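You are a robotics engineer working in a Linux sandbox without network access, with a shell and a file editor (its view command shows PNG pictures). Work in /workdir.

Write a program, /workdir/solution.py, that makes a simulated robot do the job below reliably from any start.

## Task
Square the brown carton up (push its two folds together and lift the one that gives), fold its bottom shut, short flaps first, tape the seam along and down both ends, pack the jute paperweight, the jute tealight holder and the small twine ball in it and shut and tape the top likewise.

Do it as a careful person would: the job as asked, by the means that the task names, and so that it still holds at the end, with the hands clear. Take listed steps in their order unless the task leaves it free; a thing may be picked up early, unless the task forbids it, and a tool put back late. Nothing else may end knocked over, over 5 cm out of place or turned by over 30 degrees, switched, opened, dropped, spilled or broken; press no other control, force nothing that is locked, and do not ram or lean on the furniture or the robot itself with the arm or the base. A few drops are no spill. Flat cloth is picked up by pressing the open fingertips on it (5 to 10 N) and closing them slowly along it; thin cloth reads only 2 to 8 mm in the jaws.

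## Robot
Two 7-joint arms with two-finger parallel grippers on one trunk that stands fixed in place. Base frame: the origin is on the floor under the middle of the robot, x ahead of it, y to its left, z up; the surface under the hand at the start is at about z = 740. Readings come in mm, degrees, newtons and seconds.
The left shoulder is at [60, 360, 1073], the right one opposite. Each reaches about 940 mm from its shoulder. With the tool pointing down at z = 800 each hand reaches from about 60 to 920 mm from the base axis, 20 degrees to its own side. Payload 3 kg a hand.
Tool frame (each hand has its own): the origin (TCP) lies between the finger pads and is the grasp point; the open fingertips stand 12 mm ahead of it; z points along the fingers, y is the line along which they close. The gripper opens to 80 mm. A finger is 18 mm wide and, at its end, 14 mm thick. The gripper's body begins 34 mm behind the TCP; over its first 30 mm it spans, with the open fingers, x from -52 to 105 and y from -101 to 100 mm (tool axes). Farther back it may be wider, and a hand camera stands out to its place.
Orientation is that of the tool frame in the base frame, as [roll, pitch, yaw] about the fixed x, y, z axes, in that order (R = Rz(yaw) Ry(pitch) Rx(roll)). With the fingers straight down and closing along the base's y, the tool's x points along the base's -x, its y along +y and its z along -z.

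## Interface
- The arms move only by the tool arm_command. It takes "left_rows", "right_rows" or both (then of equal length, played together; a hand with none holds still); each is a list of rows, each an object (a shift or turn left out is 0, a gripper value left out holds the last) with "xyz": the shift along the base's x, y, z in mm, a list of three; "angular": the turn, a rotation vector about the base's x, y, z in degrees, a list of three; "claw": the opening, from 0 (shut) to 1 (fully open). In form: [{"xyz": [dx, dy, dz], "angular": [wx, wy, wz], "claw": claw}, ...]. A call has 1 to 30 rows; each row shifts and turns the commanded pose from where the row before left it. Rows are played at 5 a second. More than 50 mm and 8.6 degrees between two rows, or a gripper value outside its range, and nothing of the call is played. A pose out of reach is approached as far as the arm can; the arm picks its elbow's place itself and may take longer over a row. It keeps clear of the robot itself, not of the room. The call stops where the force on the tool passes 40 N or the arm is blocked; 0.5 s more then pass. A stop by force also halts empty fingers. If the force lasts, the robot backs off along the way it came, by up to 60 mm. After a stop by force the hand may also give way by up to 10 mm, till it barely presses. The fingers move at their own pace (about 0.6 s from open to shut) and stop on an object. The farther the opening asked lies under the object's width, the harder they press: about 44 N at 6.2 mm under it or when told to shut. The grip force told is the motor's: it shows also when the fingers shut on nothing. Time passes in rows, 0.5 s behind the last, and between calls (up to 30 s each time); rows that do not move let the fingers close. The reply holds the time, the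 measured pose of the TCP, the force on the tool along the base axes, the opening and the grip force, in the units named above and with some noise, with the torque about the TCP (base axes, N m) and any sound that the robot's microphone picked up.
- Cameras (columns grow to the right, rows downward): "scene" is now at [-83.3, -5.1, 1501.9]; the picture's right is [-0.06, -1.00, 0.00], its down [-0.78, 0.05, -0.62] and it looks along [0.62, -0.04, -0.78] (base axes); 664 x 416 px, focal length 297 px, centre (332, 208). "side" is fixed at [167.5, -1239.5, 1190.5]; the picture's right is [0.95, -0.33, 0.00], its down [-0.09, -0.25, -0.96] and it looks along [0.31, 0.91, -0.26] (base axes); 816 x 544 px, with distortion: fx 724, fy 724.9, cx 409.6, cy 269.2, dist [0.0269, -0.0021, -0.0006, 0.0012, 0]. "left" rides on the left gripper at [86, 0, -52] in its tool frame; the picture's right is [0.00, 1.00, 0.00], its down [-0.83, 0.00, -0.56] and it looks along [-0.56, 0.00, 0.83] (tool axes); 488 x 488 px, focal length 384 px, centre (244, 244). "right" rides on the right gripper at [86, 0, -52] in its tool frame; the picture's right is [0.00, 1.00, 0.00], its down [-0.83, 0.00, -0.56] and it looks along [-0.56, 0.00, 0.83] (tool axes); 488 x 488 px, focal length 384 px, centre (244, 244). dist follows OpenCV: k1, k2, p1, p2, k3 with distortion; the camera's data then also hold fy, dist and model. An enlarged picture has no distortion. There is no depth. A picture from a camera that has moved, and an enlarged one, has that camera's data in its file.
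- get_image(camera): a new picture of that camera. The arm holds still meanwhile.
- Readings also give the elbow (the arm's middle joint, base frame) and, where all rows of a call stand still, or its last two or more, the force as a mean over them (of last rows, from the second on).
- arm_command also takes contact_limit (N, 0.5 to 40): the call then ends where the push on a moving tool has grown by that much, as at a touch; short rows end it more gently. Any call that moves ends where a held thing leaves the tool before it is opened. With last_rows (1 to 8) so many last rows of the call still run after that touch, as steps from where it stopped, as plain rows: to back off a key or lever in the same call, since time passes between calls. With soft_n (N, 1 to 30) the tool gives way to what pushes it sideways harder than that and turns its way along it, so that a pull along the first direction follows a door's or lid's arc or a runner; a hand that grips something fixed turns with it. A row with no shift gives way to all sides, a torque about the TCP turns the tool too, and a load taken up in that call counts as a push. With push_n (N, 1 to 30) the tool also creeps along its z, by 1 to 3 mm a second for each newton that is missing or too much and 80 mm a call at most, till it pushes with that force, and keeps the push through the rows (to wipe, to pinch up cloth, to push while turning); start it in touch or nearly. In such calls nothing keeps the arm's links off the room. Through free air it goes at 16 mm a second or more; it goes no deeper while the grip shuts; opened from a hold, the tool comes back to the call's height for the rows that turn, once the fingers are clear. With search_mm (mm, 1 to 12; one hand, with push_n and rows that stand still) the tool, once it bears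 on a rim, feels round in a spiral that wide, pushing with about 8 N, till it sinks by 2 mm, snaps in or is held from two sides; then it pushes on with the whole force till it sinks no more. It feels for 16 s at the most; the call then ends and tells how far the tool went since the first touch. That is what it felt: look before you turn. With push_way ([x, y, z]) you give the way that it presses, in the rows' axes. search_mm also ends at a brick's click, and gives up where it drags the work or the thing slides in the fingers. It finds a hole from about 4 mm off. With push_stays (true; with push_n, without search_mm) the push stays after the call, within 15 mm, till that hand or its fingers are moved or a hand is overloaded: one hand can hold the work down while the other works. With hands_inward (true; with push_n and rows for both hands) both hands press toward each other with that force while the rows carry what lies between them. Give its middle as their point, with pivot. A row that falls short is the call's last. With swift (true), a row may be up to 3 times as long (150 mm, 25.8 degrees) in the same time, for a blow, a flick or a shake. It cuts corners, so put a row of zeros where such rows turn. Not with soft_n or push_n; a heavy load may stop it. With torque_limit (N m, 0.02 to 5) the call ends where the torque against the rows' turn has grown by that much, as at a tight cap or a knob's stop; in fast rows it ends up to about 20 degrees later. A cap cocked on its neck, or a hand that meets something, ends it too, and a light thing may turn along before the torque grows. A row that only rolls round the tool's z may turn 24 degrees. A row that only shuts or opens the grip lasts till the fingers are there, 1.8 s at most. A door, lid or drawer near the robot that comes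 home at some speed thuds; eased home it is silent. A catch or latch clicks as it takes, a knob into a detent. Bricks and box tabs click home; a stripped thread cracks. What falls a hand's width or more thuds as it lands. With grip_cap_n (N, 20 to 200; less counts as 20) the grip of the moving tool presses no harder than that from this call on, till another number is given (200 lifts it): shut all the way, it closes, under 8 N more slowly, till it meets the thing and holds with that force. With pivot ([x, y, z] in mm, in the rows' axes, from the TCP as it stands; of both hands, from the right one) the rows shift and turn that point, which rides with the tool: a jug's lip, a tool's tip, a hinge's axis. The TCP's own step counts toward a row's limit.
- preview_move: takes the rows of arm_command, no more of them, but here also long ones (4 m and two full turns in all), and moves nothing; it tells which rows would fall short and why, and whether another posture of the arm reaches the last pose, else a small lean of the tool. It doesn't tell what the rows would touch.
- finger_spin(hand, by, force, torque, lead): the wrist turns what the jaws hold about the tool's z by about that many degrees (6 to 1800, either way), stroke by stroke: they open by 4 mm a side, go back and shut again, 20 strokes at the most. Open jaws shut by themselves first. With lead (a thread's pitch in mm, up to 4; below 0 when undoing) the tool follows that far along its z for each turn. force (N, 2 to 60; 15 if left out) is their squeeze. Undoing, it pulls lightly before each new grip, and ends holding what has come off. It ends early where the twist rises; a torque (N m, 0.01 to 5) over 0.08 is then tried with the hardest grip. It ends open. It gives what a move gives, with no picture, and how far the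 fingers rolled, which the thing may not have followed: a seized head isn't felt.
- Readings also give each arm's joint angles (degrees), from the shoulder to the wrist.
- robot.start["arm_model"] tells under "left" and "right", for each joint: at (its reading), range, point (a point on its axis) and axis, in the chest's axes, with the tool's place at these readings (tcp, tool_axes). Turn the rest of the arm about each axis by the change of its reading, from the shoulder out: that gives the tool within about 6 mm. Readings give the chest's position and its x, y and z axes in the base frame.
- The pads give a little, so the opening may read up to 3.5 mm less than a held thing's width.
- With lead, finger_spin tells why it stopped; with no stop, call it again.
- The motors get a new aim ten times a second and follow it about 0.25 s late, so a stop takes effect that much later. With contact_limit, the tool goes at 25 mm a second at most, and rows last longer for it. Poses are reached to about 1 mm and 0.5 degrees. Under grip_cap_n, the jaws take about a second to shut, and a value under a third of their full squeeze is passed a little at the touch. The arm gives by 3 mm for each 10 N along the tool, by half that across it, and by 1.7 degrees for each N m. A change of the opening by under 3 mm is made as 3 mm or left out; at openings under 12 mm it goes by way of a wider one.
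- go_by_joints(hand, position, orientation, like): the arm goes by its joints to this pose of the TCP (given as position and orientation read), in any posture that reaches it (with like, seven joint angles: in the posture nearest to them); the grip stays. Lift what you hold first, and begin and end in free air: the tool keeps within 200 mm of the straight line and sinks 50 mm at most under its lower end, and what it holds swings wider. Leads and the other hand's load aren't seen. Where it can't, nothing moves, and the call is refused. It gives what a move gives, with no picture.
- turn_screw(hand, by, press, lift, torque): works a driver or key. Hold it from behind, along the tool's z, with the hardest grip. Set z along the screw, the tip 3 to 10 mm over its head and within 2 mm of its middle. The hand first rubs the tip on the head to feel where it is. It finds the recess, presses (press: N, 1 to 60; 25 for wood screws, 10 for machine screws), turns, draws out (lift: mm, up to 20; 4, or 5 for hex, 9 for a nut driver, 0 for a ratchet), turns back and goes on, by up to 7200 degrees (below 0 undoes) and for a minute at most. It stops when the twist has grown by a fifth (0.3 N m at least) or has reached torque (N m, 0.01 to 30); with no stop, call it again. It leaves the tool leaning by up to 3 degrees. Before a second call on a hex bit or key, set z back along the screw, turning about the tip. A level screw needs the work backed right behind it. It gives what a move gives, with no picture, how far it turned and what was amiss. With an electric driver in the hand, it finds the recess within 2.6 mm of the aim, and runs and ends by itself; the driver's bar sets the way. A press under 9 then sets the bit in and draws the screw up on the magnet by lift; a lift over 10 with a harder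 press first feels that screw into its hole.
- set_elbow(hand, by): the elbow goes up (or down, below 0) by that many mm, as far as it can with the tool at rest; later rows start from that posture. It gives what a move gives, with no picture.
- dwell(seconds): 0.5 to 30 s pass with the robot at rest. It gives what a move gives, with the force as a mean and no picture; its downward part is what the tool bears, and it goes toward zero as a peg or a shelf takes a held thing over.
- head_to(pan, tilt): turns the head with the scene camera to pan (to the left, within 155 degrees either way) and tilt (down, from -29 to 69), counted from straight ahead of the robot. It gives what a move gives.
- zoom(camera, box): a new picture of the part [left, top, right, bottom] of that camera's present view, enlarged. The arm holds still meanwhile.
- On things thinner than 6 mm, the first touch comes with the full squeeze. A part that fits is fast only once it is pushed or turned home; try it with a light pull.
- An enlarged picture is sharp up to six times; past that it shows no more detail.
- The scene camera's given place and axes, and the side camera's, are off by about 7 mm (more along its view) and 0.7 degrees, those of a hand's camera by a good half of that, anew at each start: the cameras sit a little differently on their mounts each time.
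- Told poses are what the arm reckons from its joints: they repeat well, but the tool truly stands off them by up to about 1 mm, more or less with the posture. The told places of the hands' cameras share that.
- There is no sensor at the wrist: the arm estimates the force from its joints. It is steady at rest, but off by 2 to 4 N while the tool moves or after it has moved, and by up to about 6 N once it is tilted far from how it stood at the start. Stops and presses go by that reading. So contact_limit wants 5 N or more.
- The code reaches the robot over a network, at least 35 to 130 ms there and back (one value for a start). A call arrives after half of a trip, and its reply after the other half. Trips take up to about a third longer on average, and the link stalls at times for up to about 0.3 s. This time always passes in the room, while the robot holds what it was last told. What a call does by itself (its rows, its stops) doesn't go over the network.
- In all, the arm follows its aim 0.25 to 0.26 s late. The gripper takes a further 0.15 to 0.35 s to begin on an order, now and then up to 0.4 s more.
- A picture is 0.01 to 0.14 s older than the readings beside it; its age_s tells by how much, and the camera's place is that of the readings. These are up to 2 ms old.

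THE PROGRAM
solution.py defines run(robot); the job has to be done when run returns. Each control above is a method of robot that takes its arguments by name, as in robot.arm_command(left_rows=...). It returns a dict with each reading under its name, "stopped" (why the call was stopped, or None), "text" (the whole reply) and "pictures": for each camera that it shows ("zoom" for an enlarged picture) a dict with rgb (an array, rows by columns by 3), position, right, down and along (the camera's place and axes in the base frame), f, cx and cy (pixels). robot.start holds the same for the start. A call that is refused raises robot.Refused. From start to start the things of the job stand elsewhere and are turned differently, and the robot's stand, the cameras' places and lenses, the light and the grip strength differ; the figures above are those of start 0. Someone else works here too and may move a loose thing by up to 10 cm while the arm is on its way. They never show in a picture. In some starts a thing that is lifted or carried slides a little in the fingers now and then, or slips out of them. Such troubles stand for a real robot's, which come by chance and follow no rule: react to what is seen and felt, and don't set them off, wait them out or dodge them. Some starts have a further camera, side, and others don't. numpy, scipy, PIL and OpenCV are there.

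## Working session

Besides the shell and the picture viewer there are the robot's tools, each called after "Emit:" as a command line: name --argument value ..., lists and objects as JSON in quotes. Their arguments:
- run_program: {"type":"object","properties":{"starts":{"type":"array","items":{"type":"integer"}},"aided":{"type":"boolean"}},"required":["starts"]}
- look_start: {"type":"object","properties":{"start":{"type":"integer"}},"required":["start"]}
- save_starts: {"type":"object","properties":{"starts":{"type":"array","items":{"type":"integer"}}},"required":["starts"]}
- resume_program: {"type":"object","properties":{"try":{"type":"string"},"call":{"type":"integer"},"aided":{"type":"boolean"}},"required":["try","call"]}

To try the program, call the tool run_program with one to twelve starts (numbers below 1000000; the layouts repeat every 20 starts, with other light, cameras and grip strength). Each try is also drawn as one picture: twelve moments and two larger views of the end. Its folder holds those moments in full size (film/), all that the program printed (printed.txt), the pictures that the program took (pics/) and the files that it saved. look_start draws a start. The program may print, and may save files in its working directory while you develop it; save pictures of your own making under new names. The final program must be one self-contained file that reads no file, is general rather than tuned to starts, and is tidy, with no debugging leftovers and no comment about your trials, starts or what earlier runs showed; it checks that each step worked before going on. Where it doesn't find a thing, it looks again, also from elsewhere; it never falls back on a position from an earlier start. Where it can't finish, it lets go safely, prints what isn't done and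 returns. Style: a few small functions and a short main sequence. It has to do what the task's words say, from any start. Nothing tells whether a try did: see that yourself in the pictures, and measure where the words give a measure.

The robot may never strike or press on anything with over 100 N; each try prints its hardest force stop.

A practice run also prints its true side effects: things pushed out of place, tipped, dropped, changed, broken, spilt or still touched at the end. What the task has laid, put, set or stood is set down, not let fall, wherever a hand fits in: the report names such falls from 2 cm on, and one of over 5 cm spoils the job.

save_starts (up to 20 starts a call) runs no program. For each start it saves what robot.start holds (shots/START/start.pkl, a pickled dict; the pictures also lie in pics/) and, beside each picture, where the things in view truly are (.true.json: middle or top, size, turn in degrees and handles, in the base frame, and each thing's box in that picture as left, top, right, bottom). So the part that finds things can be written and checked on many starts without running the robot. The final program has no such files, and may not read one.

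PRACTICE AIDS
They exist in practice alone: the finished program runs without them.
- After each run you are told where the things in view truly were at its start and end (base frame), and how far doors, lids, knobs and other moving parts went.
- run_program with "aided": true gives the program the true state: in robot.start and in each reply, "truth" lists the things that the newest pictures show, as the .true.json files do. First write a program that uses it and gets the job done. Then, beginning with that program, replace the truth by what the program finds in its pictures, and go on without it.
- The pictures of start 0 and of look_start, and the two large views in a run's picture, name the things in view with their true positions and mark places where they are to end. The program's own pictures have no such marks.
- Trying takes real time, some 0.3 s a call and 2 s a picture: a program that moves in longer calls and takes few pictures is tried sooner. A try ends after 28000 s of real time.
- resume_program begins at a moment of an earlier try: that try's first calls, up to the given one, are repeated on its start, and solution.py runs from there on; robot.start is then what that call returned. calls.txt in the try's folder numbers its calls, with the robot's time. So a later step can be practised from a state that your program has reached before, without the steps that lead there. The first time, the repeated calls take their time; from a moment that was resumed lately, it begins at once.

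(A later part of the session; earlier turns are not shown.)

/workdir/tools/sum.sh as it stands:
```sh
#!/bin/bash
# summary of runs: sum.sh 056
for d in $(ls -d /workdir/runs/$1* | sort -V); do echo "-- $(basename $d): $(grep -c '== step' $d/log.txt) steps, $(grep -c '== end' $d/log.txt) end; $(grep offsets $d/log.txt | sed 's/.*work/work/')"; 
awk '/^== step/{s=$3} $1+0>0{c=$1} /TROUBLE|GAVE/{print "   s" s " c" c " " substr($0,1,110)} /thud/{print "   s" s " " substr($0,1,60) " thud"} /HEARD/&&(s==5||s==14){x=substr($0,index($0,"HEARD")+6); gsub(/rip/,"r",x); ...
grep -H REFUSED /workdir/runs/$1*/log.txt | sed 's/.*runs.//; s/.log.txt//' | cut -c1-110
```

```bash
cd /workdir; tools/sum.sh 088
```

```text
-- 088_start86: 16 steps, 1 end; work [ 385.  -269.1] flat [ 375.  -282.4]
   s13 c457 TROUBLE the left hand fell short
   s14 507 roll:883 arm R[404 -576 1126] F[8 -1 5] w0.0 | btf=88 Ft thud
   s14 c516 TROUBLE the arm was stopped (stopped in row 14 (right hand): the held thing left the tool; the commanded pose 
   g25.8 <6.4> r <20.6> r r <6.7> rrrr r <5.8> r S <6.9> thudST <6.6> r <19.2> r r <7.9> rrrrrr r <9.7> r SrSr S
    min49 min53 min61
-- 088_start87: 16 steps, 1 end; work [ 385. -170.] flat [ 440.  -216.5]
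   s10 c361 TROUBLE the arm was stopped (stopped in row 4 (left hand): the held thing left the tool; the commanded pose is
   g32.6 <6.1> r <15.8> r r <6.5> rrrr r <5.4> r r S <6.7> r <15.9> r r <6.4> rrrrrr r <8.9> r S
    min42 min57 min60
-- 088_start92: 16 steps, 1 end; work [ 385. -170.] flat [ 390.  -215.8]
   g27.2 <6.3> r <18.4> r r <7.2> rrrr r <7.1> r S <6.9> r <18.7> r r <7.1> rrrrr r <9.7> r S
    min45 min53 min56
-- 088_start93: 16 steps, 1 end; work [ 453.7 -202.2] flat [ 458.7 -264.4]
   g35.2 <9.1> r <19.3> r r <9.3> rrrrr r <9.5> r S <6.2> r <15.1> r r <8.3> rrrrr r <10.2> r S
    min44 min56 min58
-- 088_start96: 13 steps, 0 end; work [ 385. -170.] flat [ 390.  -235.2]
   s10 383 pack:1028 arm L[702 204 972] F[0 2 -1] w41.4 | rw=88 pap thud
   s10 c383 TROUBLE the arm was stopped (stopped in row 6 (left hand): the held thing left the tool; the commanded pose is
   s12 433 pack:1028 arm L[485 -14 988] F[0 0 -2] w28.3 | pap[407 - thud
   s12 c433 TROUBLE the arm was stopped (stopped in row 10 (left hand): the held thing left the tool; the commanded pose i
   s12 c461 TROUBLE the hand met something beside the small twine ball
   s12 c481 TROUBLE the hand met something beside the small twine ball
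   s12 c493 GAVE UP 12
   g43.3 <4.8> r <19.1> r r <7.3> rrrrrr r <5.0> r S
    min44 min56
-- 088_start97: 16 steps, 1 end; work [ 451.9 -201.1] flat [ 456.9 -283.1]
   g30.3 <9.5> r <19.0> r r <9.4> rrrr r <10.2> r S <7.2> r <17.9> r r <8.1> rrrrr r <12.3> r S
    min41 min57 min55
-- 088_start98: 16 steps, 1 end; work [ 385.  -220.4] flat [ 375. -231.]
   g23.8 <6.3> r <21.1> r r <7.5> rrrrr r <10.5> r S <6.9> r <17.6> r r <5.7> rrrrr r <10.2> r Sr S
    min49 min53 min61
-- 088_start99: 16 steps, 1 end; work [ 405.8 -173.5] flat [ 455.  -160.5]
   g39.6 <10.1> r <17.6> r r <9.9> rrrrr r <10.1> r S <7.2> r <16.7> r r <8.0> rrrrr r <7.8> r S
    min52 min58 min57
-- 088_start101: 16 steps, 1 end; work [ 385. -170.] flat [ 390. -165.]
   g34.8 <5.7> r <16.9> r r <8.6> rrrr r <8.5> r S <5.5> r <13.9> r r <8.8> rrrrrr r <12.1> r S
    min53 min51 min59
-- 088_start102: 16 steps, 1 end; work [ 385.  -156.5] flat [ 375.  -115.9]
   s7 c300 TROUBLE the arm was stopped (stopped in row 24 (right hand): the force on the tool passed its limit at 50 N (t
   g28.1 <6.2> r <17.5> r r <8.7> rrrrrr r <7.8> r S <7.3> r <15.7> r r <8.1> rrrrrr r <10.5> r S
    min58 min56 min55
-- 088_start111: 16 steps, 1 end; work [ 385. -170.] flat [ 410.  -184.1]
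   g39.0 <6.8> r <19.0> r r <8.3> rrrrrr r <5.8> r S <7.2> r <16.0> r r <8.6> rrrrrr r <10.8> r S
    min46 min56 min61
-- 088_start115: 16 steps, 1 end; work [ 385. -179.] flat [ 390.  -217.8]
   g23.3 <5.8> r <18.2> r r <7.8> rrrrrr r <10.8> r S <6.6> r <19.0> r r <9.3> rrrrr r <11.7> r r S
    min45 min50 min56
```

```bash
cd /workdir && ls final dev runs | tail -80 && wc -l final/*.py && cat final/d_job.py
```

```text
071_start22
071_start24
071_start25
071_start26
071_start32
071_start34
071_start38
071_start39
072_start26
073_start23
073_start27
073_start28
073_start40
073_start41
073_start42
073_start45
073_start52
074_start28
074_start29
074_start30
074_start31
074_start33
074_start35
074_start36
074_start37
074_start44
074_start46
074_start54
074_start58
075_start46
076_start46
077_start46
078_start60
078_start61
078_start62
078_start63
078_start65
078_start66
078_start67
078_start68
078_start70
078_start72
078_start73
078_start79
079_start62
080_start62
081_start62
082_start65
083_start80
083_start81
083_start82
083_start83
083_start84
083_start85
083_start88
083_start89
083_start90
083_start91
083_start94
083_start95
084_start82
085_start82
086_start82
087_start25
087_start45
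087_start5
087_start65
087_start85
088_start101
088_start102
088_start111
088_start115
088_start86
088_start87
088_start92
088_start93
088_start96
088_start97
088_start98
088_start99
  220 final/a_core.py
  185 final/b_eyes.py
  135 final/b_fit.py
  512 final/c_steps.py
   39 final/d_job.py
   75 final/shim.py
    5 final/z_aided.py
   30 final/z_exp.py
   10 final/z_main.py
    9 final/z_res.py
 1220 total


# ---------------------------------------------------------------- the job

STEPS = [("find the things", lambda arms, eyes: eyes.survey()),
         ("square the carton up", square_up), ("stand it on end", stand_up), ("set it square", set_square),
         ("fold its bottom shut", shut), ("tape its bottom", tape), ("put the gun back", gun_at_home),
         ("turn the carton over", turn_over),
         ("pack the paperweight", partial(pack, thing=PAPERWEIGHT)),
         ("push it aside", partial(push_aside, thing=PAPERWEIGHT)),
         ("pack the tealight holder", partial(pack, thing=HOLDER)),
         ("push it aside", partial(push_aside, thing=HOLDER)),
         ("pack the twine ball", partial(pack, thing=BALL)),
         ("fold the top shut", shut), ("tape the top", tape), ("put the gun back", gun_at_home)]


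def let_go(arms):
    """Set down what a hand holds, open the hands, draw them back and park them."""
    for hand in (RIGHT, LEFT):
        with suppress(Trouble):
            arms.settle(hand)
            if arms.holds(hand) and arms.aim[hand][2, 3] > TABLE + 45:
                arms.rise(TABLE + 30 - arms.aim[hand][2, 3], hand, contact_limit=8)
        with suppress(Trouble):
            arms.grip(min(80, arms.width(hand) + 16), hand)
            arms.go(hand, arms.aim[hand] @ shift(z=-30))
        with suppress(Trouble):
            arms.park(hand)


def attempt(arms, eyes, step):
    for _ in range(3):
        try:
            step(arms, eyes)
            return True
        except Trouble as trouble:
            print(f"Trouble: {trouble}.")
            let_go(arms)
    return False
```

```bash
cd /workdir && cat final/c_steps.py
```

```text
# ---------------------------------------------------------------- squaring the carton up

def fold_finger(side, u, height, slant, deeper=0):
    """Fingers whose inner sides touch a fold of the flat carton, leaning outwards by `slant`."""
    along, inward = lean(-Z, -side * X, slant), lean(-side * X, Z, slant)
    return tool(vec(u, 0, height) + (deeper - TIP) * along - 9 * inward, along, -X)


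def on_folds(flat, angle, tilt, corner, left_slant, right_slant, overlap):
    """Both hands on the folds of a tube opened by `angle`, tilted on its lower right `corner`."""
    left = vec(corner, 0, 3) - LONG * lean(X, Z, -tilt)
    right = vec(corner, 0, 3) + SHORT * lean(X, Z, angle - tilt)
    return {LEFT: flat @ fold_finger(-1, left[0], left[2] + 3, left_slant, 3),
            RIGHT: flat @ fold_finger(1, right[0], right[2] + 1, right_slant, overlap)}


OPENING = [(20, 0, 128, 3, 5, 7), (30, 2, 138, 8, 8, 7), (45, 7, 158, 15, 11, 7), (60, 15, 180, 20, 15, 7),
           (75, 20, 190, 22, 15, 7), (90, 25, 200, 25, 15, 7), (105, 30, 200, 30, 15, 7), (122, 35, 200, 39, 15, 7)]
EASING = [(112, 26, 200, 35, 13, 14), (105, 20, 200, 32, 10, 18), (98, 14, 200, 30, 6, 20), (91, 8, 200, 27, 3, 20),
          (84, 3, 200, 24, 0, 20), (78, 1.5, 200, 20, 0, 20), (68, 1.5, 200, 20, 0, 20)]
STANDING_JOINTS = [40, 10, 40, 124, -80, 75, -60]


def slide_clear(arms, eyes):
    """Slide the flat carton under the fingertips till both its folds can be reached."""
    def pressing(side, height):
        return tool(vec(10 + 100 * side, 0, height + TIP), -Z, side * X)

    for _ in range(4):
        flat, goal = eyes.flat(), eyes.flat_place
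        move, turn = step_between(flat @ shift(85), goal @ shift(85))
        if abs(move[0]) < 15 and abs(move[1]) < 12 and abs(turn[2]) < 3:
            return flat
        arms.move(both(flat, pressing, 260), jaws=60)
        arms.move(both(flat, pressing, 60))
        arms.move(both(flat, pressing, 20), contact_limit=12)
        arms.settle()
        for hand in HANDS:
            arms.press(hand, -Z, 3)
        path = [blend(flat, goal, share) @ np.linalg.inv(flat) for share in np.linspace(0, 1, 7)[1:]]
        arms.move(*({hand: moved @ arms.aim[hand] for hand in HANDS} for moved in path), step=8, turn=2)
        arms.rise(60, *HANDS)
        arms.park(LEFT)
        arms.rise(240, RIGHT)
        eyes.carton = goal
    raise Trouble("the flat carton did not slide clear")


def crack_open(arms, flat):
    """Push the folds of the flat carton together and lift the right one, which gives."""
    def at_folds(height):
        return {LEFT: flat @ fold_finger(-1, -128, height + 1, -5), RIGHT: flat @ fold_finger(1, 297, height + 2, 0)}

    def squeeze(force, lift, rows):
        arms.move({LEFT: arms.aim[LEFT], RIGHT: shift(z=lift) @ arms.aim[RIGHT]},
                  step=lift / rows + 0.001, hands_inward=True, push_n=force)

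    arms.move(at_folds(240), jaws=64)
    arms.move(at_folds(70))
    arms.settle()
    require(not arms.move(at_folds(0), contact_limit=10), "something was in the way at the folds")
    for force in (12, 18, 22, 26, 30, 30):
        squeeze(force, 3, 6)
    squeeze(20, 30, 10)


def follow_folds(arms, flat, stages, **pace):
    """Lead the folds through stages; a jolt that stops the arms once is gone through."""
    for stage in stages:
        try:
            arms.move(on_folds(flat, *stage), **pace)
        except Trouble:
            arms.move(on_folds(flat, *stage), **pace)


def square_up(arms, eyes):
    """Open the carton into a tube, bend its creases past square and turn its bottom to the left hand."""
    def beside(hands, gap, height):
        return {hand: rigid(SIDE[hand] * gap * flat[:3, 0] + height * Z) @ hands[hand] for hand in HANDS}

    if eyes.touched:
        eyes.lying()
    stages = [stage for stage in OPENING if stage[0] > eyes.angle]
    if eyes.angle < 12:
        flat = slide_clear(arms, eyes)
        eyes.touched = True
        crack_open(arms, flat)
    else:
        flat = eyes.carton @ shift(120 - stages[0][2])
        hands = on_folds(eyes.carton, eyes.angle, 1.5, 120, 20, 0, 12)
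        arms.move(beside(hands, 14, 250), beside(hands, 14, 2), jaws=64)
    turned = place(flat[0, 3], eyes.flat_place[1, 3] - 200, TABLE, -105) @ shift(-200)
    eyes.carton, eyes.angle = flat @ shift(60), 45
    follow_folds(arms, flat, stages, step=4, turn=2)
    arms.move(*(on_folds(blend(flat, turned, share), *OPENING[-1]) for share in (0.33, 0.67, 1)), step=6, turn=2)
    arms.wait(8)
    follow_folds(arms, turned, EASING, step=8, turn=4)
    arms.go(LEFT, beside(arms.aim, 20, 50)[LEFT])
    arms.park(LEFT)
    arms.go(RIGHT, on_folds(turned, 88, 0, 140, 0, 0, 24)[RIGHT], step=8)
    arms.go(RIGHT, beside(arms.aim, 30, 40)[RIGHT])
    eyes.carton, eyes.angle = turned @ shift(25), 75
    eyes.lying()
    require(eyes.angle > 55, "the carton did not open")


def stand_up(arms, eyes):
    """Take the lying tube by its left bottom flap and tip it on end, at the work place."""
    lying, wall, edge = eyes.lying(), lean(X, Z, eyes.angle), shift(y=136)
    pinch = tool(vec(-121.5, -125, 2) + 95 * wall, lean(Y, -wall, 20), wall)
    clear, goal = lying @ pinch @ shift(z=-50), eyes.work @ shift(-85 * wall[0], -85 * wall[2], 0)
    arms.grip(40, LEFT)
    arms.swing(LEFT, shift(z=200) @ clear, STANDING_JOINTS)
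    arms.go(LEFT, clear)
    require(not arms.go(LEFT, lying @ pinch, contact_limit=8), "the hand met the carton")
    arms.grip(0, LEFT)
    require(arms.width(LEFT) > 0.5, "the left bottom flap was missed")
    arms.go(LEFT, *(shift(z=18 * share) @ blend(lying @ edge, goal, share) @ spin(X, -90 * share)
                    @ np.linalg.inv(edge) @ pinch for share in np.linspace(0, 1, 19)[1:]), step=25)
    arms.settle(LEFT)
    arms.press(LEFT, -Z, 2)
    arms.grip(32, LEFT)
    arms.rise(50, LEFT)
    arms.park(LEFT)
    eyes.carton = shift(z=RIM_BOTTOM - TABLE) @ eyes.work
    eyes.open_box(RIGHT, bend=30)


def flap_pinch(side, angle, height):
    """Fingers from above on a short flap of the standing tube."""
    return tool(vec(121.5 * side, 0, height), -Z, -lean(X, Y, angle))


def set_square(arms, eyes):
    """Take both short flaps and set the standing tube down square at the work place."""
    tube = eyes.open_box(RIGHT, bend=30)
    goal = shift(z=RIM_BOTTOM - TABLE) @ eyes.work
    arms.move(both(tube, flap_pinch, eyes.angle, 160), jaws=40)
    arms.move(both(tube, flap_pinch, eyes.angle, 62), step=20)
    arms.grip(0, *HANDS)
    require(min(map(arms.width, HANDS)) > 0.5, "a short flap was missed")
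    arms.move(both(tube, flap_pinch, eyes.angle, 67), both(goal, flap_pinch, 90, 67),
              both(goal, flap_pinch, 90, 62), step=15, turn=4)
    arms.grip(32, *HANDS)
    arms.move(both(goal, flap_pinch, 90, 160))
    eyes.carton, eyes.angle = goal, 90
    eyes.open_box(bend=30)
    require(abs(eyes.angle - 90) < 9, "the carton is not square")
    eyes.angle = 90


# ---------------------------------------------------------------- folding the flaps

def short_finger(side, u, height):
    """An open hand, straight down, with its inner fingertip `u` from the middle."""
    return tool(vec(side * (u + 47), 22, height + TIP), -Z, -Y)


def long_pinch(side, angle, back=0):
    """The left hand on the near long flap's corner or the right on the far one's, folded by `angle`."""
    flap = lean(Z, -side * Y, angle)
    along = lean(-flap, -side * X, 62)
    return tool(vec(108 * side, 87 * side, 0) + 66 * flap - back * along, along, side * flap - X)


def fingertips(point, along, camera):
    """A leaning hand whose lowest fingertip edge is at `point`."""
    return tool(point + 9 * np.hypot(*along[:2]) * Z - TIP * along, along, camera)


def fold_short_flaps(arms, box):
    """Bend both short flaps well past flat at once, so that they stay nearly shut."""
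    def fingers(*path):
        return (both(box, short_finger, u, height) for u, height in path)

    arms.move(*fingers((150, 146)), jaws=80)
    arms.move(*fingers((145, 58)))
    arms.move(*fingers((128, 58), (110, 56), (90, 50), (76, 40), (68, 21), (66, -4), (68, -19), (74, -33)), step=8)
    arms.wait(10)
    arms.move(*fingers((66, -4), (66, 41)), step=15)
    arms.move(*fingers((120, 166)))


def fold_long_flaps(arms, box, start):
    """Fold the long flaps in from the angle `start`; the near one leads, so as to keep the short ones down."""
    def holding(height, v=-26):
        return box @ fingertips(vec(0, v, height), lean(-Z, -Y, 30), -Y)

    def pinch(hand):
        arms.go(hand, box @ long_pinch(SIDE[hand], start), step=20)
        arms.grip(0, hand)
        require(arms.width(hand) > 0.5, "a long flap was missed")

    def fold(hand, first, last):
        arms.go(hand, *(box @ long_pinch(SIDE[hand], angle) for angle in np.linspace(first, last, 15)[1:]))

    arms.go(LEFT, box @ long_pinch(-1, start, 70), jaws=32 + start)
    arms.go(RIGHT, holding(130), jaws=80)
    arms.go(RIGHT, holding(30), holding(-6), step=20)
    pinch(LEFT)
    fold(LEFT, start, 38)
    arms.go(RIGHT, holding(30, -12), holding(140, 0), box @ short_finger(1, 150, 190))
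    arms.go(RIGHT, box @ long_pinch(1, start, 70), jaws=32 + start)
    pinch(RIGHT)
    fold(LEFT, 38, 60)
    fold(RIGHT, start, 60)
    arms.move(*(both(box, long_pinch, angle) for angle in (65, 70, 75)))
    arms.wait(6)
    arms.move(*(both(box, long_pinch, angle) for angle in range(70, 44, -5)))
    arms.grip(16, *HANDS)
    arms.move(both(box, long_pinch, 45, 50), both(shift(z=80) @ box, long_pinch, 45, 130))
    arms.park(RIGHT)


def set_creases(arms, box):
    """Keep both long flaps pressed shut for a while, so that they spring back less."""
    def straddling(height):
        return box @ fingertips(vec(-35, 0, height), lean(-Z, X, 20), -X)

    arms.go(LEFT, straddling(150), straddling(70), jaws=76)
    arms.go(LEFT, straddling(-3), step=8)
    arms.wait(10)
    arms.go(LEFT, straddling(130), step=20)


def shut(arms, eyes):
    """Fold the flaps in, short ones first; a second go takes the long ones as they stand."""
    if eyes.flaps is None:
        fold_short_flaps(arms, eyes.open_box())
        eyes.flaps = 0
    box = eyes.shut_box()
    if eyes.flaps < 35:
        start, eyes.flaps = eyes.flaps * (eyes.flaps > 12), 25
        fold_long_flaps(arms, box, start)
    eyes.flaps = 50
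    set_creases(arms, box)
    eyes.shut_box()
    require(eyes.flaps > 38, "the long flaps stand up")


# ---------------------------------------------------------------- taping

GUN_GRIP = tool(2.5 * Z, lean(-Z, X, 19.5), -X)
ROLLER_IN_HAND = np.linalg.inv(GUN_GRIP) @ rigid(ROLLER)
STRIP = [(u, 0, 2) for u in range(10, 120, 20)] + [(END, 0, -depth) for depth in (12, 30, 50)]
LIFT = shift(60, 0, 150)        # up and outwards: straight up, the wrist comes too near the shoulder
CROSSWISE_JOINTS, ASKEW_JOINTS = [55, 5, 10, 130, -95, 35, -145], [30, 20, 10, 115, 90, 28, -20]


def roller(u, height, slope, v=0):
    """The hand that has the gun's roller at (u, v, height), its handle `slope` over the seam."""
    x, y = lean(-X, -Z, slope), lean(-X, Z, 90 - slope)
    return rigid((u, v, height), np.column_stack([x, y, Y])) @ np.linalg.inv(ROLLER_IN_HAND)


def near_flap_finger(angle, gap):
    """The open left hand astride the near crease, its upper pad on the flap, which is folded by `angle`."""
    pad = vec(-30, -86, gap + 1.5) + 38 * lean(Z, Y, angle)
    return tool(pad, lean(-Z, lean(Y, X, 18), 48), lean(X, -Y, 18)) @ shift(0, 40, -TIP)


def grasp_gun(arms, grip, width=22, force=200):
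    """Take the gun from above where it is `width` wide."""
    arms.go(RIGHT, LIFT @ grip, shift(z=45) @ grip, jaws=width + 22)
    require(not arms.go(RIGHT, shift(z=4) @ grip, contact_limit=10), "the hand met the gun")
    arms.go(RIGHT, grip)
    arms.grip(0, RIGHT, force=force)
    arms.wait()
    require(abs(arms.width(RIGHT) / width - 1) < 0.12, "the gun was missed")


def release_gun(arms):
    arms.grip(min(80, arms.width(RIGHT) + 22), RIGHT)
    arms.go(RIGHT, arms.aim[RIGHT] @ shift(z=-50))
    arms.park(RIGHT)


def drag_gun(arms, gun, home):
    """Drag the gun to its place and turn it, by a quarter at most, the way it lay there."""
    turn = np.clip(yaw_of(np.linalg.inv(gun) @ home), -90, 90)
    way = np.sign(np.cos(np.radians(yaw_of(gun) + turn / 2 - 20)))
    grip = tool(vec(-25, 0, 2.5), lean(-Z, -X, 20 * gun[0, 0]), -way * X)
    grasp_gun(arms, gun @ grip)
    arms.go(RIGHT, shift(z=4) @ gun @ grip, place(*home[:3, 3] + 4 * Z, yaw_of(gun) + turn) @ grip, step=15, turn=5)
    release_gun(arms)


def right_gun(arms, gun, home):
    """Lift the overturned gun by the end of its handle, so that it hangs, and lay it down on its other side."""
    def on_nose(frame, way, angle, tilt):
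        return frame @ tool(vec(182, 0, 2.5) + 280 * lean(-X, Z, angle), lean(-Z, X, tilt), -way * X)

    goal = home @ place(50, 0, 0, -30)
    above = shift(z=50) @ on_nose(goal, -1, 75, 35)
    grasp_gun(arms, on_nose(gun, 1, 0, -15), force=20)
    arms.go(RIGHT, *(on_nose(gun, 1, angle, -15) for angle in range(10, 71, 10)), shift(z=50) @ on_nose(gun, 1, 75, 0),
            place(*above[:3, 3], 60) @ tool(0 * Z, -Z, -X), above)
    arms.go(RIGHT, *(on_nose(goal, -1, angle, angle / 2) for angle in range(70, -1, -10)), step=20)
    release_gun(arms)


def topple_gun(arms, gun, home):
    """Take the gun, which stands on edge, by its roll, bring it to its place and tip it over there."""
    grip, side = tool(vec(-18, 0, 58), lean(-Z, X, 10), -X), -np.sign(gun[0, 1] + gun[1, 1])
    goal, foot = rigid(carried(home, vec(120, -45, 6)), gun[:3, :3]), shift(0, 30 * side, -30)
    grasp_gun(arms, gun @ grip, width=55)
    arms.go(RIGHT, shift(z=6) @ gun @ grip, goal @ grip,
            goal @ foot @ spin(X, -45 * side) @ np.linalg.inv(foot) @ grip, step=15, turn=5)
    release_gun(arms)


def gun_at_home(arms, eyes):
    """The gun's pose, after bringing it back to its place if it has fallen or been moved."""
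    for _ in range(6):
        gun, shape = eyes.gun()
        move, turn = map(np.linalg.norm, step_between(gun, eyes.gun_home))
        if shape in ON_EDGE:
            topple_gun(arms, gun, eyes.gun_home)
        elif move > 35 or turn > 20:
            drag_gun(arms, gun, eyes.gun_home)
        elif shape is OVERTURNED:
            right_gun(arms, gun, eyes.gun_home)
        else:
            return gun
    raise Trouble("the gun did not get back to its place")


def hold_shut(arms, box):
    """Shut the near long flap with the left hand and bear on it, so that the carton stays put."""
    arms.grip(80, LEFT)
    arms.swing(LEFT, box @ near_flap_finger(48, 170), ASKEW_JOINTS if box[0, 0] < -0.4 else CROSSWISE_JOINTS)
    arms.go(LEFT, box @ near_flap_finger(48, 40))
    arms.settle(LEFT)
    arms.go(LEFT, *(box @ near_flap_finger(angle, 0) for angle in range(50, 91, 10)), step=10)
    arms.press(LEFT, -Z, 5.5)


def lay_tape(arms, box):
    """Roll up the left end, along the seam and down the right end, and cut the tape there."""
    def roll(*path, **options):
        arms.go(RIGHT, *(box @ roller(*stage) for stage in path), **options)

    def press(way, give):
        arms.settle(RIGHT)
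        start = (np.linalg.inv(box) @ arms.aim[RIGHT] @ ROLLER_IN_HAND)[:3, 3]
        depth = arms.press(RIGHT, box[:3, :3] @ way, give, ROLLER_IN_HAND[:3, 3])
        return start + depth * way

    roll((230, 120, 60), (60, 85, 80, 10), (-160, 80, 84, 10), (-165, 20, 84), (-150, -46, 84))
    arms.settle(RIGHT)
    roll((-143, -46, 84))
    u = press(X, 7.5)[0]
    roll((u + 3.5, -4, 84), step=6)
    roll((-143, 10, 84), (-143, 75, 84, 10), (-104, 75, 84, 17), step=20)
    arms.settle(RIGHT)
    roll((-104, 45, 84, 9), (-104, 19, 84), step=8)
    height = 19 - arms.press(RIGHT, -Z, 3)
    roll((-90, height, 80), (118, height, 80), step=8)
    roll((124, 20, 80), *((144, 20, slope) for slope in range(80, 13, -11)), (144, -5, 14), step=20)
    u = press(-X, 3)[0]
    roll((u, -46, 14), step=6)
    arms.heard = ""
    roll((u + 3, -46, 25), (u + 5, -46, 36), (u + 6, -46, 47))
    for depth in range(0, 20, 3):
        roll((u + 5 - depth, -46, 58))
        if "snap" in arms.heard:
            break
    roll((190, -46, 58), step=10)
    require("snap" in arms.heard, "the tape was not cut")


def put_gun_back(arms, box, grip):
    """Carry the gun over the carton's right end and lay it down at its place."""
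    arms.settle(RIGHT)
    if arms.holds(RIGHT):
        arms.rise(max(0, box[2, 3] + 280 - arms.aim[RIGHT][2, 3]), RIGHT, exact=False)
        arms.go(RIGHT, box @ roller(260, 110, 64), exact=False)
        arms.go(RIGHT, LIFT @ grip, shift(z=25) @ grip)
        arms.go(RIGHT, grip, contact_limit=12)
        arms.grip(44, RIGHT)
        arms.go(RIGHT, LIFT @ grip)
    arms.park(RIGHT)


def flank_finger(side, reach):
    """Open fingers along a long wall: the left hand's on the near one, the right's on the far one."""
    return fingertips(vec(20 * side - 10, side * (reach + 9), -35), lean(-Z, -side * Y, 10), side * Y)


def turn_to(arms, eyes, yaw):
    """Turn the carton on the table between both hands, unless it already points that way."""
    box = eyes.shut_box()
    goal = shift(25 * (yaw < -90)) @ place(*eyes.work[:2, 3], box[2, 3], yaw)
    if abs(yaw_of(np.linalg.inv(goal) @ box)) < 20:
        return box
    arms.park(LEFT)
    above = shift(z=1080 - box[2, 3]) @ box
    arms.go(RIGHT, above @ tool(vec(250, 130, 0), -Z, X))
    arms.move(both(above, flank_finger, 130))
    arms.move(both(shift(z=70) @ box, flank_finger, 120), both(box, flank_finger, 110), jaws=80)
    arms.settle()
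    arms.move(*(both(blend(box, goal, share), flank_finger, FLANK - 1.5) for share in np.linspace(0, 1, 13)),
              step=10, turn=4)
    arms.move(both(goal, flank_finger, 120), both(shift(z=70) @ goal, flank_finger, 130))
    arms.park(LEFT)
    arms.park(RIGHT)
    eyes.carton = goal
    return eyes.shut_box()


def tape(arms, eyes):
    """Tape the seam; a carton too far off for the gun to cross it is turned askew meanwhile."""
    box = turn_to(arms, eyes, np.interp(eyes.work[0, 3], [500, 505, 545, 585], [-90, -130, -147, -157]))
    grip = gun_at_home(arms, eyes) @ GUN_GRIP
    hold = box @ shift(np.clip(box[1, 3] + 240, -50, 0))        # keeps the left wrist off the right shoulder
    grasp_gun(arms, grip)
    hold_shut(arms, hold)
    try:
        arms.go(RIGHT, LIFT @ grip)
        lay_tape(arms, box)
    finally:
        for _ in range(2):
            with suppress(Trouble):
                put_gun_back(arms, box, eyes.gun_home @ GUN_GRIP)
        arms.go(LEFT, hold @ near_flap_finger(90, 20), hold @ shift(-20, -40) @ near_flap_finger(90, 170))
        arms.park(LEFT)
        eyes.flaps = 70
    require(not arms.holds(RIGHT), "the gun was not put down")
    require(eyes.tape_on(turn_to(arms, eyes, -90), STRIP), "the tape has a gap")


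# ---------------------------------------------------------------- turning the carton over

def end_finger(side, reach, height, roll):
    """Fingertips on an end wall; the camera is down at a roll of 180 and up at 0."""
    slant = 13 * np.cos(np.radians(roll))
    along, camera = lean(-side * X, -Z, slant), lean(Z, -side * X, slant)
    tips = tool(9 * abs(along[2]) * side * X - TIP * along, along, camera)
    return shift(side * reach, 0, height) @ spin(X, roll) @ tips


def turn_over(arms, eyes):
    """Take the carton between the fingertips of both hands and roll it upright."""
    start, goal = shift(z=TABLE - RIM_BOTTOM) @ eyes.shut_box(), eyes.work

    def carrying(share):
        height = np.interp(share, [0, 0.15, 0.75, 1], [105, 185, 185, 94])
        return both(blend(start, goal, min(1, 2 * share)), end_finger, 119, height, 180 * (1 - share))

    arms.move(both(start, short_finger, 210, 320), jaws=40)
    arms.move(both(start, end_finger, 175, 200, 180), both(start, end_finger, 135, 130, 180),
              both(start, end_finger, 135, 105, 180))
    arms.settle()
    arms.move(carrying(0), step=4)
    arms.move(*map(carrying, np.linspace(0, 1, 21)[1:]), step=20)
    arms.move(both(goal, end_finger, 119, 86, 0), both(goal, end_finger, 135, 86, 0), step=4)
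    arms.move(both(goal, end_finger, 175, 220, 0), both(goal, short_finger, 210, 320))
    arms.park(*HANDS)
    eyes.carton, eyes.flaps = shift(z=RIM_TOP - TABLE) @ goal, None
    tail = [(END, 0, TABLE - RIM_TOP + height) for height in (14, 32)]
    require(eyes.tape_on(eyes.open_box(), tail), "the taped bottom is not down")


# ---------------------------------------------------------------- packing

FLOOR = 748.0 - RIM_TOP
THINGS = {PAPERWEIGHT: -1, HOLDER: 1, BALL: -0.5}   # the end of the carton that each goes to
GRIP_HEIGHT = 28


def inside(u, height, roll=0):
    """The left hand in the open carton, `height` over its floor; the lean keeps the wrist off the flaps."""
    return shift(u, 21, FLOOR + height) @ spin(Y, -roll) @ tool(vec(0, 0, 0), lean(-Z, -Y, 5), -Y)


def pack(arms, eyes, thing):
    """Set a thing down in the carton, as near its end of it as the hand fits; to reach far the hand leans."""
    end, box, spot = THINGS[thing], eyes.open_box(), eyes.thing(thing)
    slant = np.interp(np.linalg.norm(spot[:2, 3] - SHOULDER[LEFT][:2]), [750, 870], [-5, 30])
    grip = spot @ tool(GRIP_HEIGHT * Z, lean(-Z, X, slant), -X)
    arms.go(LEFT, shift(z=130) @ grip, jaws=80)
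    require(not arms.go(LEFT, grip, contact_limit=10), f"the hand met something beside the {thing.name}")
    arms.grip(0, LEFT, force=25)
    require(25 < arms.width(LEFT) < 70, f"the {thing.name} was missed")
    try:
        arms.go(LEFT, shift(z=210) @ grip, box @ inside(0, 240))
        arms.settle(LEFT)
        arms.go(LEFT, box @ inside(0, 60), box @ inside(20 * end, GRIP_HEIGHT + 11 + slant / 2), step=20)
        arms.press(LEFT, -Z, 2.5)
        require(arms.width(LEFT) > 25, f"the {thing.name} slipped out")
    except Trouble:
        hand = arms.pose(LEFT)
        eyes.things[thing] = place(*hand[:2, 3], TABLE + 5, 0)
        if np.any(abs((np.linalg.inv(box) @ hand)[:2, 3]) > (100, 65)):
            raise
    arms.grip(62, LEFT)
    arms.go(LEFT, box @ inside(18 * end, 62), box @ inside(0, 70), box @ inside(0, 260))


def push_aside(arms, eyes, thing):
    """Push a packed thing on to its end of the carton with the back of a finger."""
    box, end = eyes.carton, THINGS[thing]
    entry, roll = (-30, -13) if end > 0 else (26, 7)
    arms.go(LEFT, box @ inside(0, 260), box @ inside(0, 70), jaws=0)
    arms.go(LEFT, box @ inside(entry, 60, roll), box @ inside(entry, 42, roll),
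            box @ inside(-19 * end, 28), box @ inside(2 * end, 28, min(0, 10 * end)), step=6, turn=3)
    arms.grip(80, LEFT)
    require(arms.width(LEFT) > 70, f"the {thing.name} did not make room")
    arms.grip(60, LEFT)
    arms.go(LEFT, box @ inside(0, 70), box @ inside(0, 260))
```

```bash
cd /workdir && cat final/a_core.py && cat final/z_main.py final/shim.py
```

```text
"""Square a flat carton up, shut and tape its bottom, pack three things, shut and tape its top.

Poses are 4 x 4 matrices in mm. A carton's frame has x along its seam (to the robot's right),
y across it (away from the robot) and z up. The gun's has its origin where the handle is gripped,
x along the handle to the roller and z up when it lies on the table.
"""
from contextlib import suppress
from functools import partial

import cv2
import numpy as np
from scipy.optimize import least_squares
from scipy.spatial.transform import Rotation

X, Y, Z = np.eye(3)
LEFT, RIGHT = HANDS = ("left", "right")
SIDE = {LEFT: -1, RIGHT: 1}

TABLE = 740.0
LONG, SHORT, WALL, FLAP = 240.0, 170.0, 101.0, 85.0
END, FLANK = 123.5, 88.5                    # from the carton's middle to its outer faces
RIM_BOTTOM, RIM_TOP = 927.0, 843.5          # height of the long flaps' creases, on end and upright
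GUN_HEIGHT = TABLE + 30.5                   # of the gun's middle when it lies on the table
ROLLER = np.array([182.0, -33.0, 0.0])      # in the gun's frame
TIP = 12.0                                  # of the fingers, ahead of the TCP
SHOULDER = {LEFT: np.array([60.0, 360, 1073]), RIGHT: np.array([60.0, -360, 1073])}
WRIST, REACH = -207 * Z, 765.0              # in the tool's frame, and how far from the shoulder it may go


class Trouble(Exception):
    """A step did not go as it should."""


def require(condition, complaint):
    if not condition:
        raise Trouble(complaint)


# ---------------------------------------------------------------- geometry

def vec(*values):
    return np.array(values, float)


def unit(vector):
    return vector / np.linalg.norm(vector)


def lean(start, towards, degrees):
    """The direction `start`, turned by some degrees towards another at right angles to it."""
    return start * np.cos(np.radians(degrees)) + towards * np.sin(np.radians(degrees))


def rigid(point=(0, 0, 0), rotation=np.eye(3)):
    pose = np.eye(4)
    pose[:3, :3], pose[:3, 3] = rotation, point
    return pose


def shift(x=0, y=0, z=0):
    return rigid((x, y, z))


def spin(axis, degrees):
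    return rigid(rotation=Rotation.from_rotvec(axis * degrees, degrees=True).as_matrix())


def place(x, y, z, yaw):
    return shift(x, y, z) @ spin(Z, yaw)


def carried(pose, points):
    return points @ pose[:3, :3].T + pose[:3, 3]


def yaw_of(pose):
    return np.degrees(np.arctan2(pose[1, 0], pose[0, 0]))


def tool(point, along, camera):
    """A hand with its TCP at `point`, its fingers `along` and its camera towards `camera`."""
    camera = unit(camera - along * (camera @ along))
    return rigid(point, np.column_stack([camera, np.cross(along, camera), along]))


def step_between(start, end):
    """The shift and the rotation vector (degrees) from one pose to another."""
    turn = Rotation.from_matrix(end[:3, :3] @ start[:3, :3].T)
    return end[:3, 3] - start[:3, 3], turn.as_rotvec(degrees=True)


def blend(start, end, share):
    move, turn = step_between(start, end)
    return rigid(start[:3, 3] + move * share, spin(turn, share)[:3, :3] @ start[:3, :3])


def both(frame, pose_of, *values, **named):
    """One pose for each hand, from a function of the hand's side."""
    return {hand: frame @ pose_of(SIDE[hand], *values, **named) for hand in HANDS}


# ---------------------------------------------------------------- the arms

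PARKED = {hand: tool(vec(350, -600 * SIDE[hand], 1080), -Z, -X) for hand in HANDS}
PARKED_JOINTS = [-13, -33, -25, 148, -15, 63, -27]


class Arms:
    """The robot, moved by absolute poses."""

    def __init__(self, robot):
        self.robot, self.readings, self.aim, self.heard = robot, dict(robot.start), {}, ""
        self.settle()

    def call(self, control, **arguments):
        try:
            reply = getattr(self.robot, control)(**arguments)
        except self.robot.Refused as refusal:
            raise Trouble(f"a move was refused ({refusal})") from None
        self.readings.update(reply)
        self.heard += reply["text"].partition("heard:")[2].partition("\n")[0]
        return reply

    def pose(self, hand):
        turn = Rotation.from_euler("xyz", self.readings[hand + "_orientation"], degrees=True)
        return rigid(self.readings[hand + "_position"], turn.as_matrix())

    def force(self, hand):
        return vec(*self.readings[hand + "_force"])

    def width(self, hand):
        return self.readings[hand + "_gripper_width"]

    def holds(self, hand):
        return self.width(hand) > 15 and self.readings[hand + "_gripper_force"] > 8

    def wait(self, seconds=0.5):
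        self.call("dwell", seconds=seconds)

    def settle(self, *hands):
        """Take the measured poses as the aims; only right for hands that touch nothing."""
        self.wait()
        self.aim.update({hand: self.pose(hand) for hand in hands or HANDS})

    def grip(self, opening, *hands, force=200):
        rows = {hand + "_rows": [{"claw": opening / 80}] for hand in hands}
        require(any(not self.call("arm_command", **rows, grip_cap_n=force)["stopped"] for _ in range(2)),
                "the jaws were stopped")

    def move(self, *stages, step=40, turn=7, jaws=None, exact=True, **options):
        """Go in straight lines through stages, each {hand: pose}, by `step` mm a row at most.

        Low over the table a hand sinks so slowly that it cannot strike hard.
        """
        aims, rows = dict(self.aim), []
        for stage in stages:
            steps = {hand: step_between(aims[hand], pose) for hand, pose in stage.items()}
            count = int(np.ceil(max(max(np.linalg.norm(move) / step, np.linalg.norm(by) / turn, 0.1,
                                        -move[2] / 14 * (stage[hand][2, 3] < 1030))
                                    for hand, (move, by) in steps.items())))
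            rows += [{hand: {"xyz": (move / count).tolist(), "angular": (by / count).tolist()}
                      for hand, (move, by) in steps.items()}] * count
            aims.update(stage)
        hands = [hand for hand in HANDS if any(hand in stage for stage in stages)]
        claw = {} if jaws is None else {"claw": jaws / 80}
        for first in range(0, len(rows), 30):
            played = {hand + "_rows": [{**row.get(hand, {}), **claw} for row in rows[first:first + 30]]
                      for hand in hands}
            stopped = self.call("arm_command", **played, **options)["stopped"]
            if stopped:
                break
        if stopped or "push_n" in options:
            aims.update({hand: self.pose(hand) for hand in hands})
        self.aim = aims
        require(not stopped or "contact_limit" in options, f"the arm was stopped ({stopped})")
        for hand in hands:
            move, by = map(np.linalg.norm, step_between(self.aim[hand], self.pose(hand)))
            require(move < 15 and by < 8 or not exact, f"the {hand} hand fell short")
        return stopped

    def go(self, hand, *poses, **options):
        return self.move(*({hand: pose} for pose in poses), **options)

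    def rise(self, height, *hands, **options):
        self.move({hand: shift(z=height) @ self.aim[hand] for hand in hands}, **options)

    def press(self, hand, way, give, point=(0, 0, 0), reach=32):
        """Push along `way` till a point that rides with the tool lags by `give` mm or lags no further.

        The arm's lag tells small forces better than the force reading does. Returns how far the aim went.
        """
        start, depth, lags = self.aim[hand], 0.0, [0, 0]
        while True:
            lags.append(way @ ((self.aim[hand] - self.pose(hand)) @ vec(*point, 1))[:3])
            if lags[-1] > give - 0.5 or give / 2 < lags[-1] < lags[-3] + 0.4:
                return depth
            depth += give - lags[-1]
            require(depth < reach, f"the {hand} hand met nothing to press on")
            self.go(hand, *[rigid(way * depth) @ start] * 3, step=3)

    def swing(self, hand, pose, joints):
        """Go to a pose in free air, in the posture nearest to `joints`; where refused, come nearer first."""
        angles = Rotation.from_matrix(pose[:3, :3]).as_euler("xyz", degrees=True)
        for turned in (0, 0, 0.5, 0.5):
            with suppress(Trouble):
                self.call("go_by_joints", hand=hand, position=pose[:3, 3].tolist(),
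                          orientation=angles.tolist(), like=joints)
                self.aim[hand] = self.pose(hand)
                break
            nearer = np.maximum(blend(self.aim[hand], pose, 0.5)[:3, 3], (450, -np.inf, 1080))
            self.go(hand, rigid(nearer, blend(self.aim[hand], pose, turned)[:3, :3]), exact=False)
        self.go(hand, pose)

    def park(self, *hands):
        """Go straight up over everything on the table, then aside."""
        hands = [hand for hand in hands if np.linalg.norm(self.aim[hand] - PARKED[hand]) > 10]
        for hand in hands:
            self.rise(max(0, 1080 - self.aim[hand][2, 3]), hand, exact=False)
        for hand in hands:
            self.swing(hand, PARKED[hand], PARKED_JOINTS)


def run(robot):
    arms = Arms(robot)
    eyes = Eyes(arms)
    for number, (_, step) in enumerate(STEPS):
        if not attempt(arms, eyes, step):
            print("Not done:", ", ".join(name for name, _ in STEPS[number:]))
            return
    print("The carton is packed, shut and taped.")


# ---------------------------------------------------------------- practice only
import sys as _sys
np.set_printoptions(precision=1, suppress=True, linewidth=200)
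def log(*a):
    with open('log.txt','a') as f: print(*a,file=f)
TRUTH={}; NEW={}; COUNT=[0]
def angles():
    o=' '.join(''.join(w[0] for w in n.split()[2:]).replace('f','F',1 if n.split()[2]=='front' else 0)+f'={t["now"]:.0f}' for n,t in sorted(NEW.items()) if 'now' in t and n.startswith('brown') and abs(t['now'])>=3 and abs(t['now']-90)>1.5 and 'back wall' not in n and 'left wall' not in n)
    c=NEW.get('brown carton')
    o+=''.join(' %s%s'%(n.split()[1][:3],np.array(NEW[n]['centre']).astype(int)) for n in (t.name for t in THINGS) if n in NEW and NEW[n]['centre'][1]<-40 and NEW[n]['centre'][2]<800)
    return o+(' C%s y%.0f t%.0f'%(np.array(c['centre']).astype(int),c['yaw'],c['tilt']) if c else '')
_call=Arms.call
def call(self,control,**k):
    COUNT[0]+=1
    try: r=_call(self,control,**k)
    except Trouble as e: log(COUNT[0],'REFUSED',control,k.get('hand'),np.array(k.get('position',0)).round(),str(e)[19:90]); raise
    if r.get('truth'):
        NEW.clear(); NEW.update({t['name']:t for t in r['truth']}); TRUTH.update(NEW)
    f=_sys._getframe(1); st=[]
    while f and f.f_code.co_name!='run':
        if not f.f_code.co_name.startswith('<') and not isinstance(f.f_locals.get('self'),Arms): st.append(f'{f.f_code.co_name}:{f.f_lineno}')
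        f=f.f_back
    hs=[h for h in HANDS if h+'_rows' in k or k.get('hand')==h] if control!='dwell' else HANDS
    o=' '.join(f'{h[0].upper()}{self.pose(h)[:3,3].round().astype(int)} F{self.force(h).round().astype(int)} w{self.width(h):.1f}' for h in hs)
    t=r.get('text',''); ex=(' HEARD '+t.split('heard:')[1].split('\n')[0][:30] if 'heard:' in t else '')+(' STOP '+r['stopped'][:90] if r.get('stopped') else '')
    log(' '.join(f'{COUNT[0]} {st[0] if st else ""} {control[:3]} {o} | {angles()}{ex}'.split()).replace('[ ','['))
    with open('joints.txt','a') as f: print(COUNT[0],self.readings['left_joint angles'],self.readings['right_joint angles'],file=f)
    return r
Arms.call=call
_press=Arms.press
def press(self,*a,**k):
    d=_press(self,*a,**k); log('   pressed %.1f'%d,'g',self.readings[a[0]+'_gripper_force'],'T',(vec(*self.readings[a[0]+'_wrist_torque'])*100).astype(int)); return d
Arms.press=press


def true_state(shape,state):
    n=shape.name; c=NEW.get('brown carton'); rw=NEW.get('brown carton right wall') or NEW.get('brown carton left wall')
    if n=='flat carton' and 'brown carton back wall' in NEW:
        t=NEW['brown carton back wall']; V=-unit(vec(*t['axis'][:2],0)); return state_of(place(*t['centre'][:2],TABLE,np.degrees(np.arctan2(-V[0],V[1])))@shift(-170),2)
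    if n=='opened carton' and c and rw: return vec(*c['centre'][:2],TABLE,c['yaw'],rw['now'])
    if n in('open carton','folded carton') and c and rw:
        return state_of(place(*c['centre'][:2],state[2],c['yaw'])@rigid(lean(X,Y,rw['now'])*87)@shift(y=0 if state[2]>900 else -174),rw['now'] if n[0]=='o' else state[4])
    if n=='tape gun' and 'red tape gun' in NEW:
        g=NEW['red tape gun']; return state_of(place(*g['centre'][:2],GUN_HEIGHT,g['yaw'])@shift(-41.5,-17))
    t=NEW.get({'board':'project board'}.get(n,n))
    if t: return vec(*t['centre'][:2],state[2],t['yaw'] if n in('board','jute paperweight') else state[3],0)
_fit=View.fit
def fit(self,shape,guess,spread):
    st,sc=_fit(self,shape,guess,spread); t=true_state(shape,vec(*guess)); e=''
    if t is not None:
        e=st-t; e[3]=(e[3]+90)%180-90
    log('   fit',shape.name,'%.2f'%sc,st.round(),'err',e)
    with open('fits.txt','a') as f: print(COUNT[0],repr(shape.name),list(map(float,guess)),list(map(float,spread)),st.tolist(),None if t is None else t.tolist(),self.eye.tolist(),int(self.rgb.sum(dtype=float)),sep='|',file=f)
    return st,sc
View.fit=fit
def keep(eyes):
    eyes.new=1
    import pickle; pickle.dump({k:(v if k!='things' else {s.name:p for s,p in v.items()}) for k,v in vars(eyes).items() if k!='arms'},open('eyes_%d.pkl'%COUNT[0],'wb'))
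def resumed(robot,path):
    import pickle; arms=Arms(robot); eyes=Eyes(arms); d=pickle.loads(path); vars(eyes).update(d)
    eyes.flaps=d.get('flaps') or None
    if 'new' not in d: eyes.gun_home=eyes.gun_home@shift(-182,33); eyes.new=1
    pass; eyes.things={s:d['things'][s.name] for s in THINGS}
    return arms,eyes
def rest(arms,eyes,begin=0,end=99):
    for i,(name,st) in list(enumerate(STEPS))[begin:end]:
        log('== step',i,'at call',COUNT[0]); keep(eyes)
        if not attempt(arms,eyes,st): log('GAVE UP',i); print('GAVE UP',i); return
        if i==0: log('   offsets',eyes.offsets[LEFT],eyes.offsets[RIGHT],'work',eyes.work[:2,3],'flat',(eyes.flat_place@shift(85))[:2,3])
    log('== end at call',COUNT[0]); keep(eyes)
_let_go=let_go
def let_go(arms):
    log('TROUBLE',_sys.exc_info()[1]); _let_go(arms)
```

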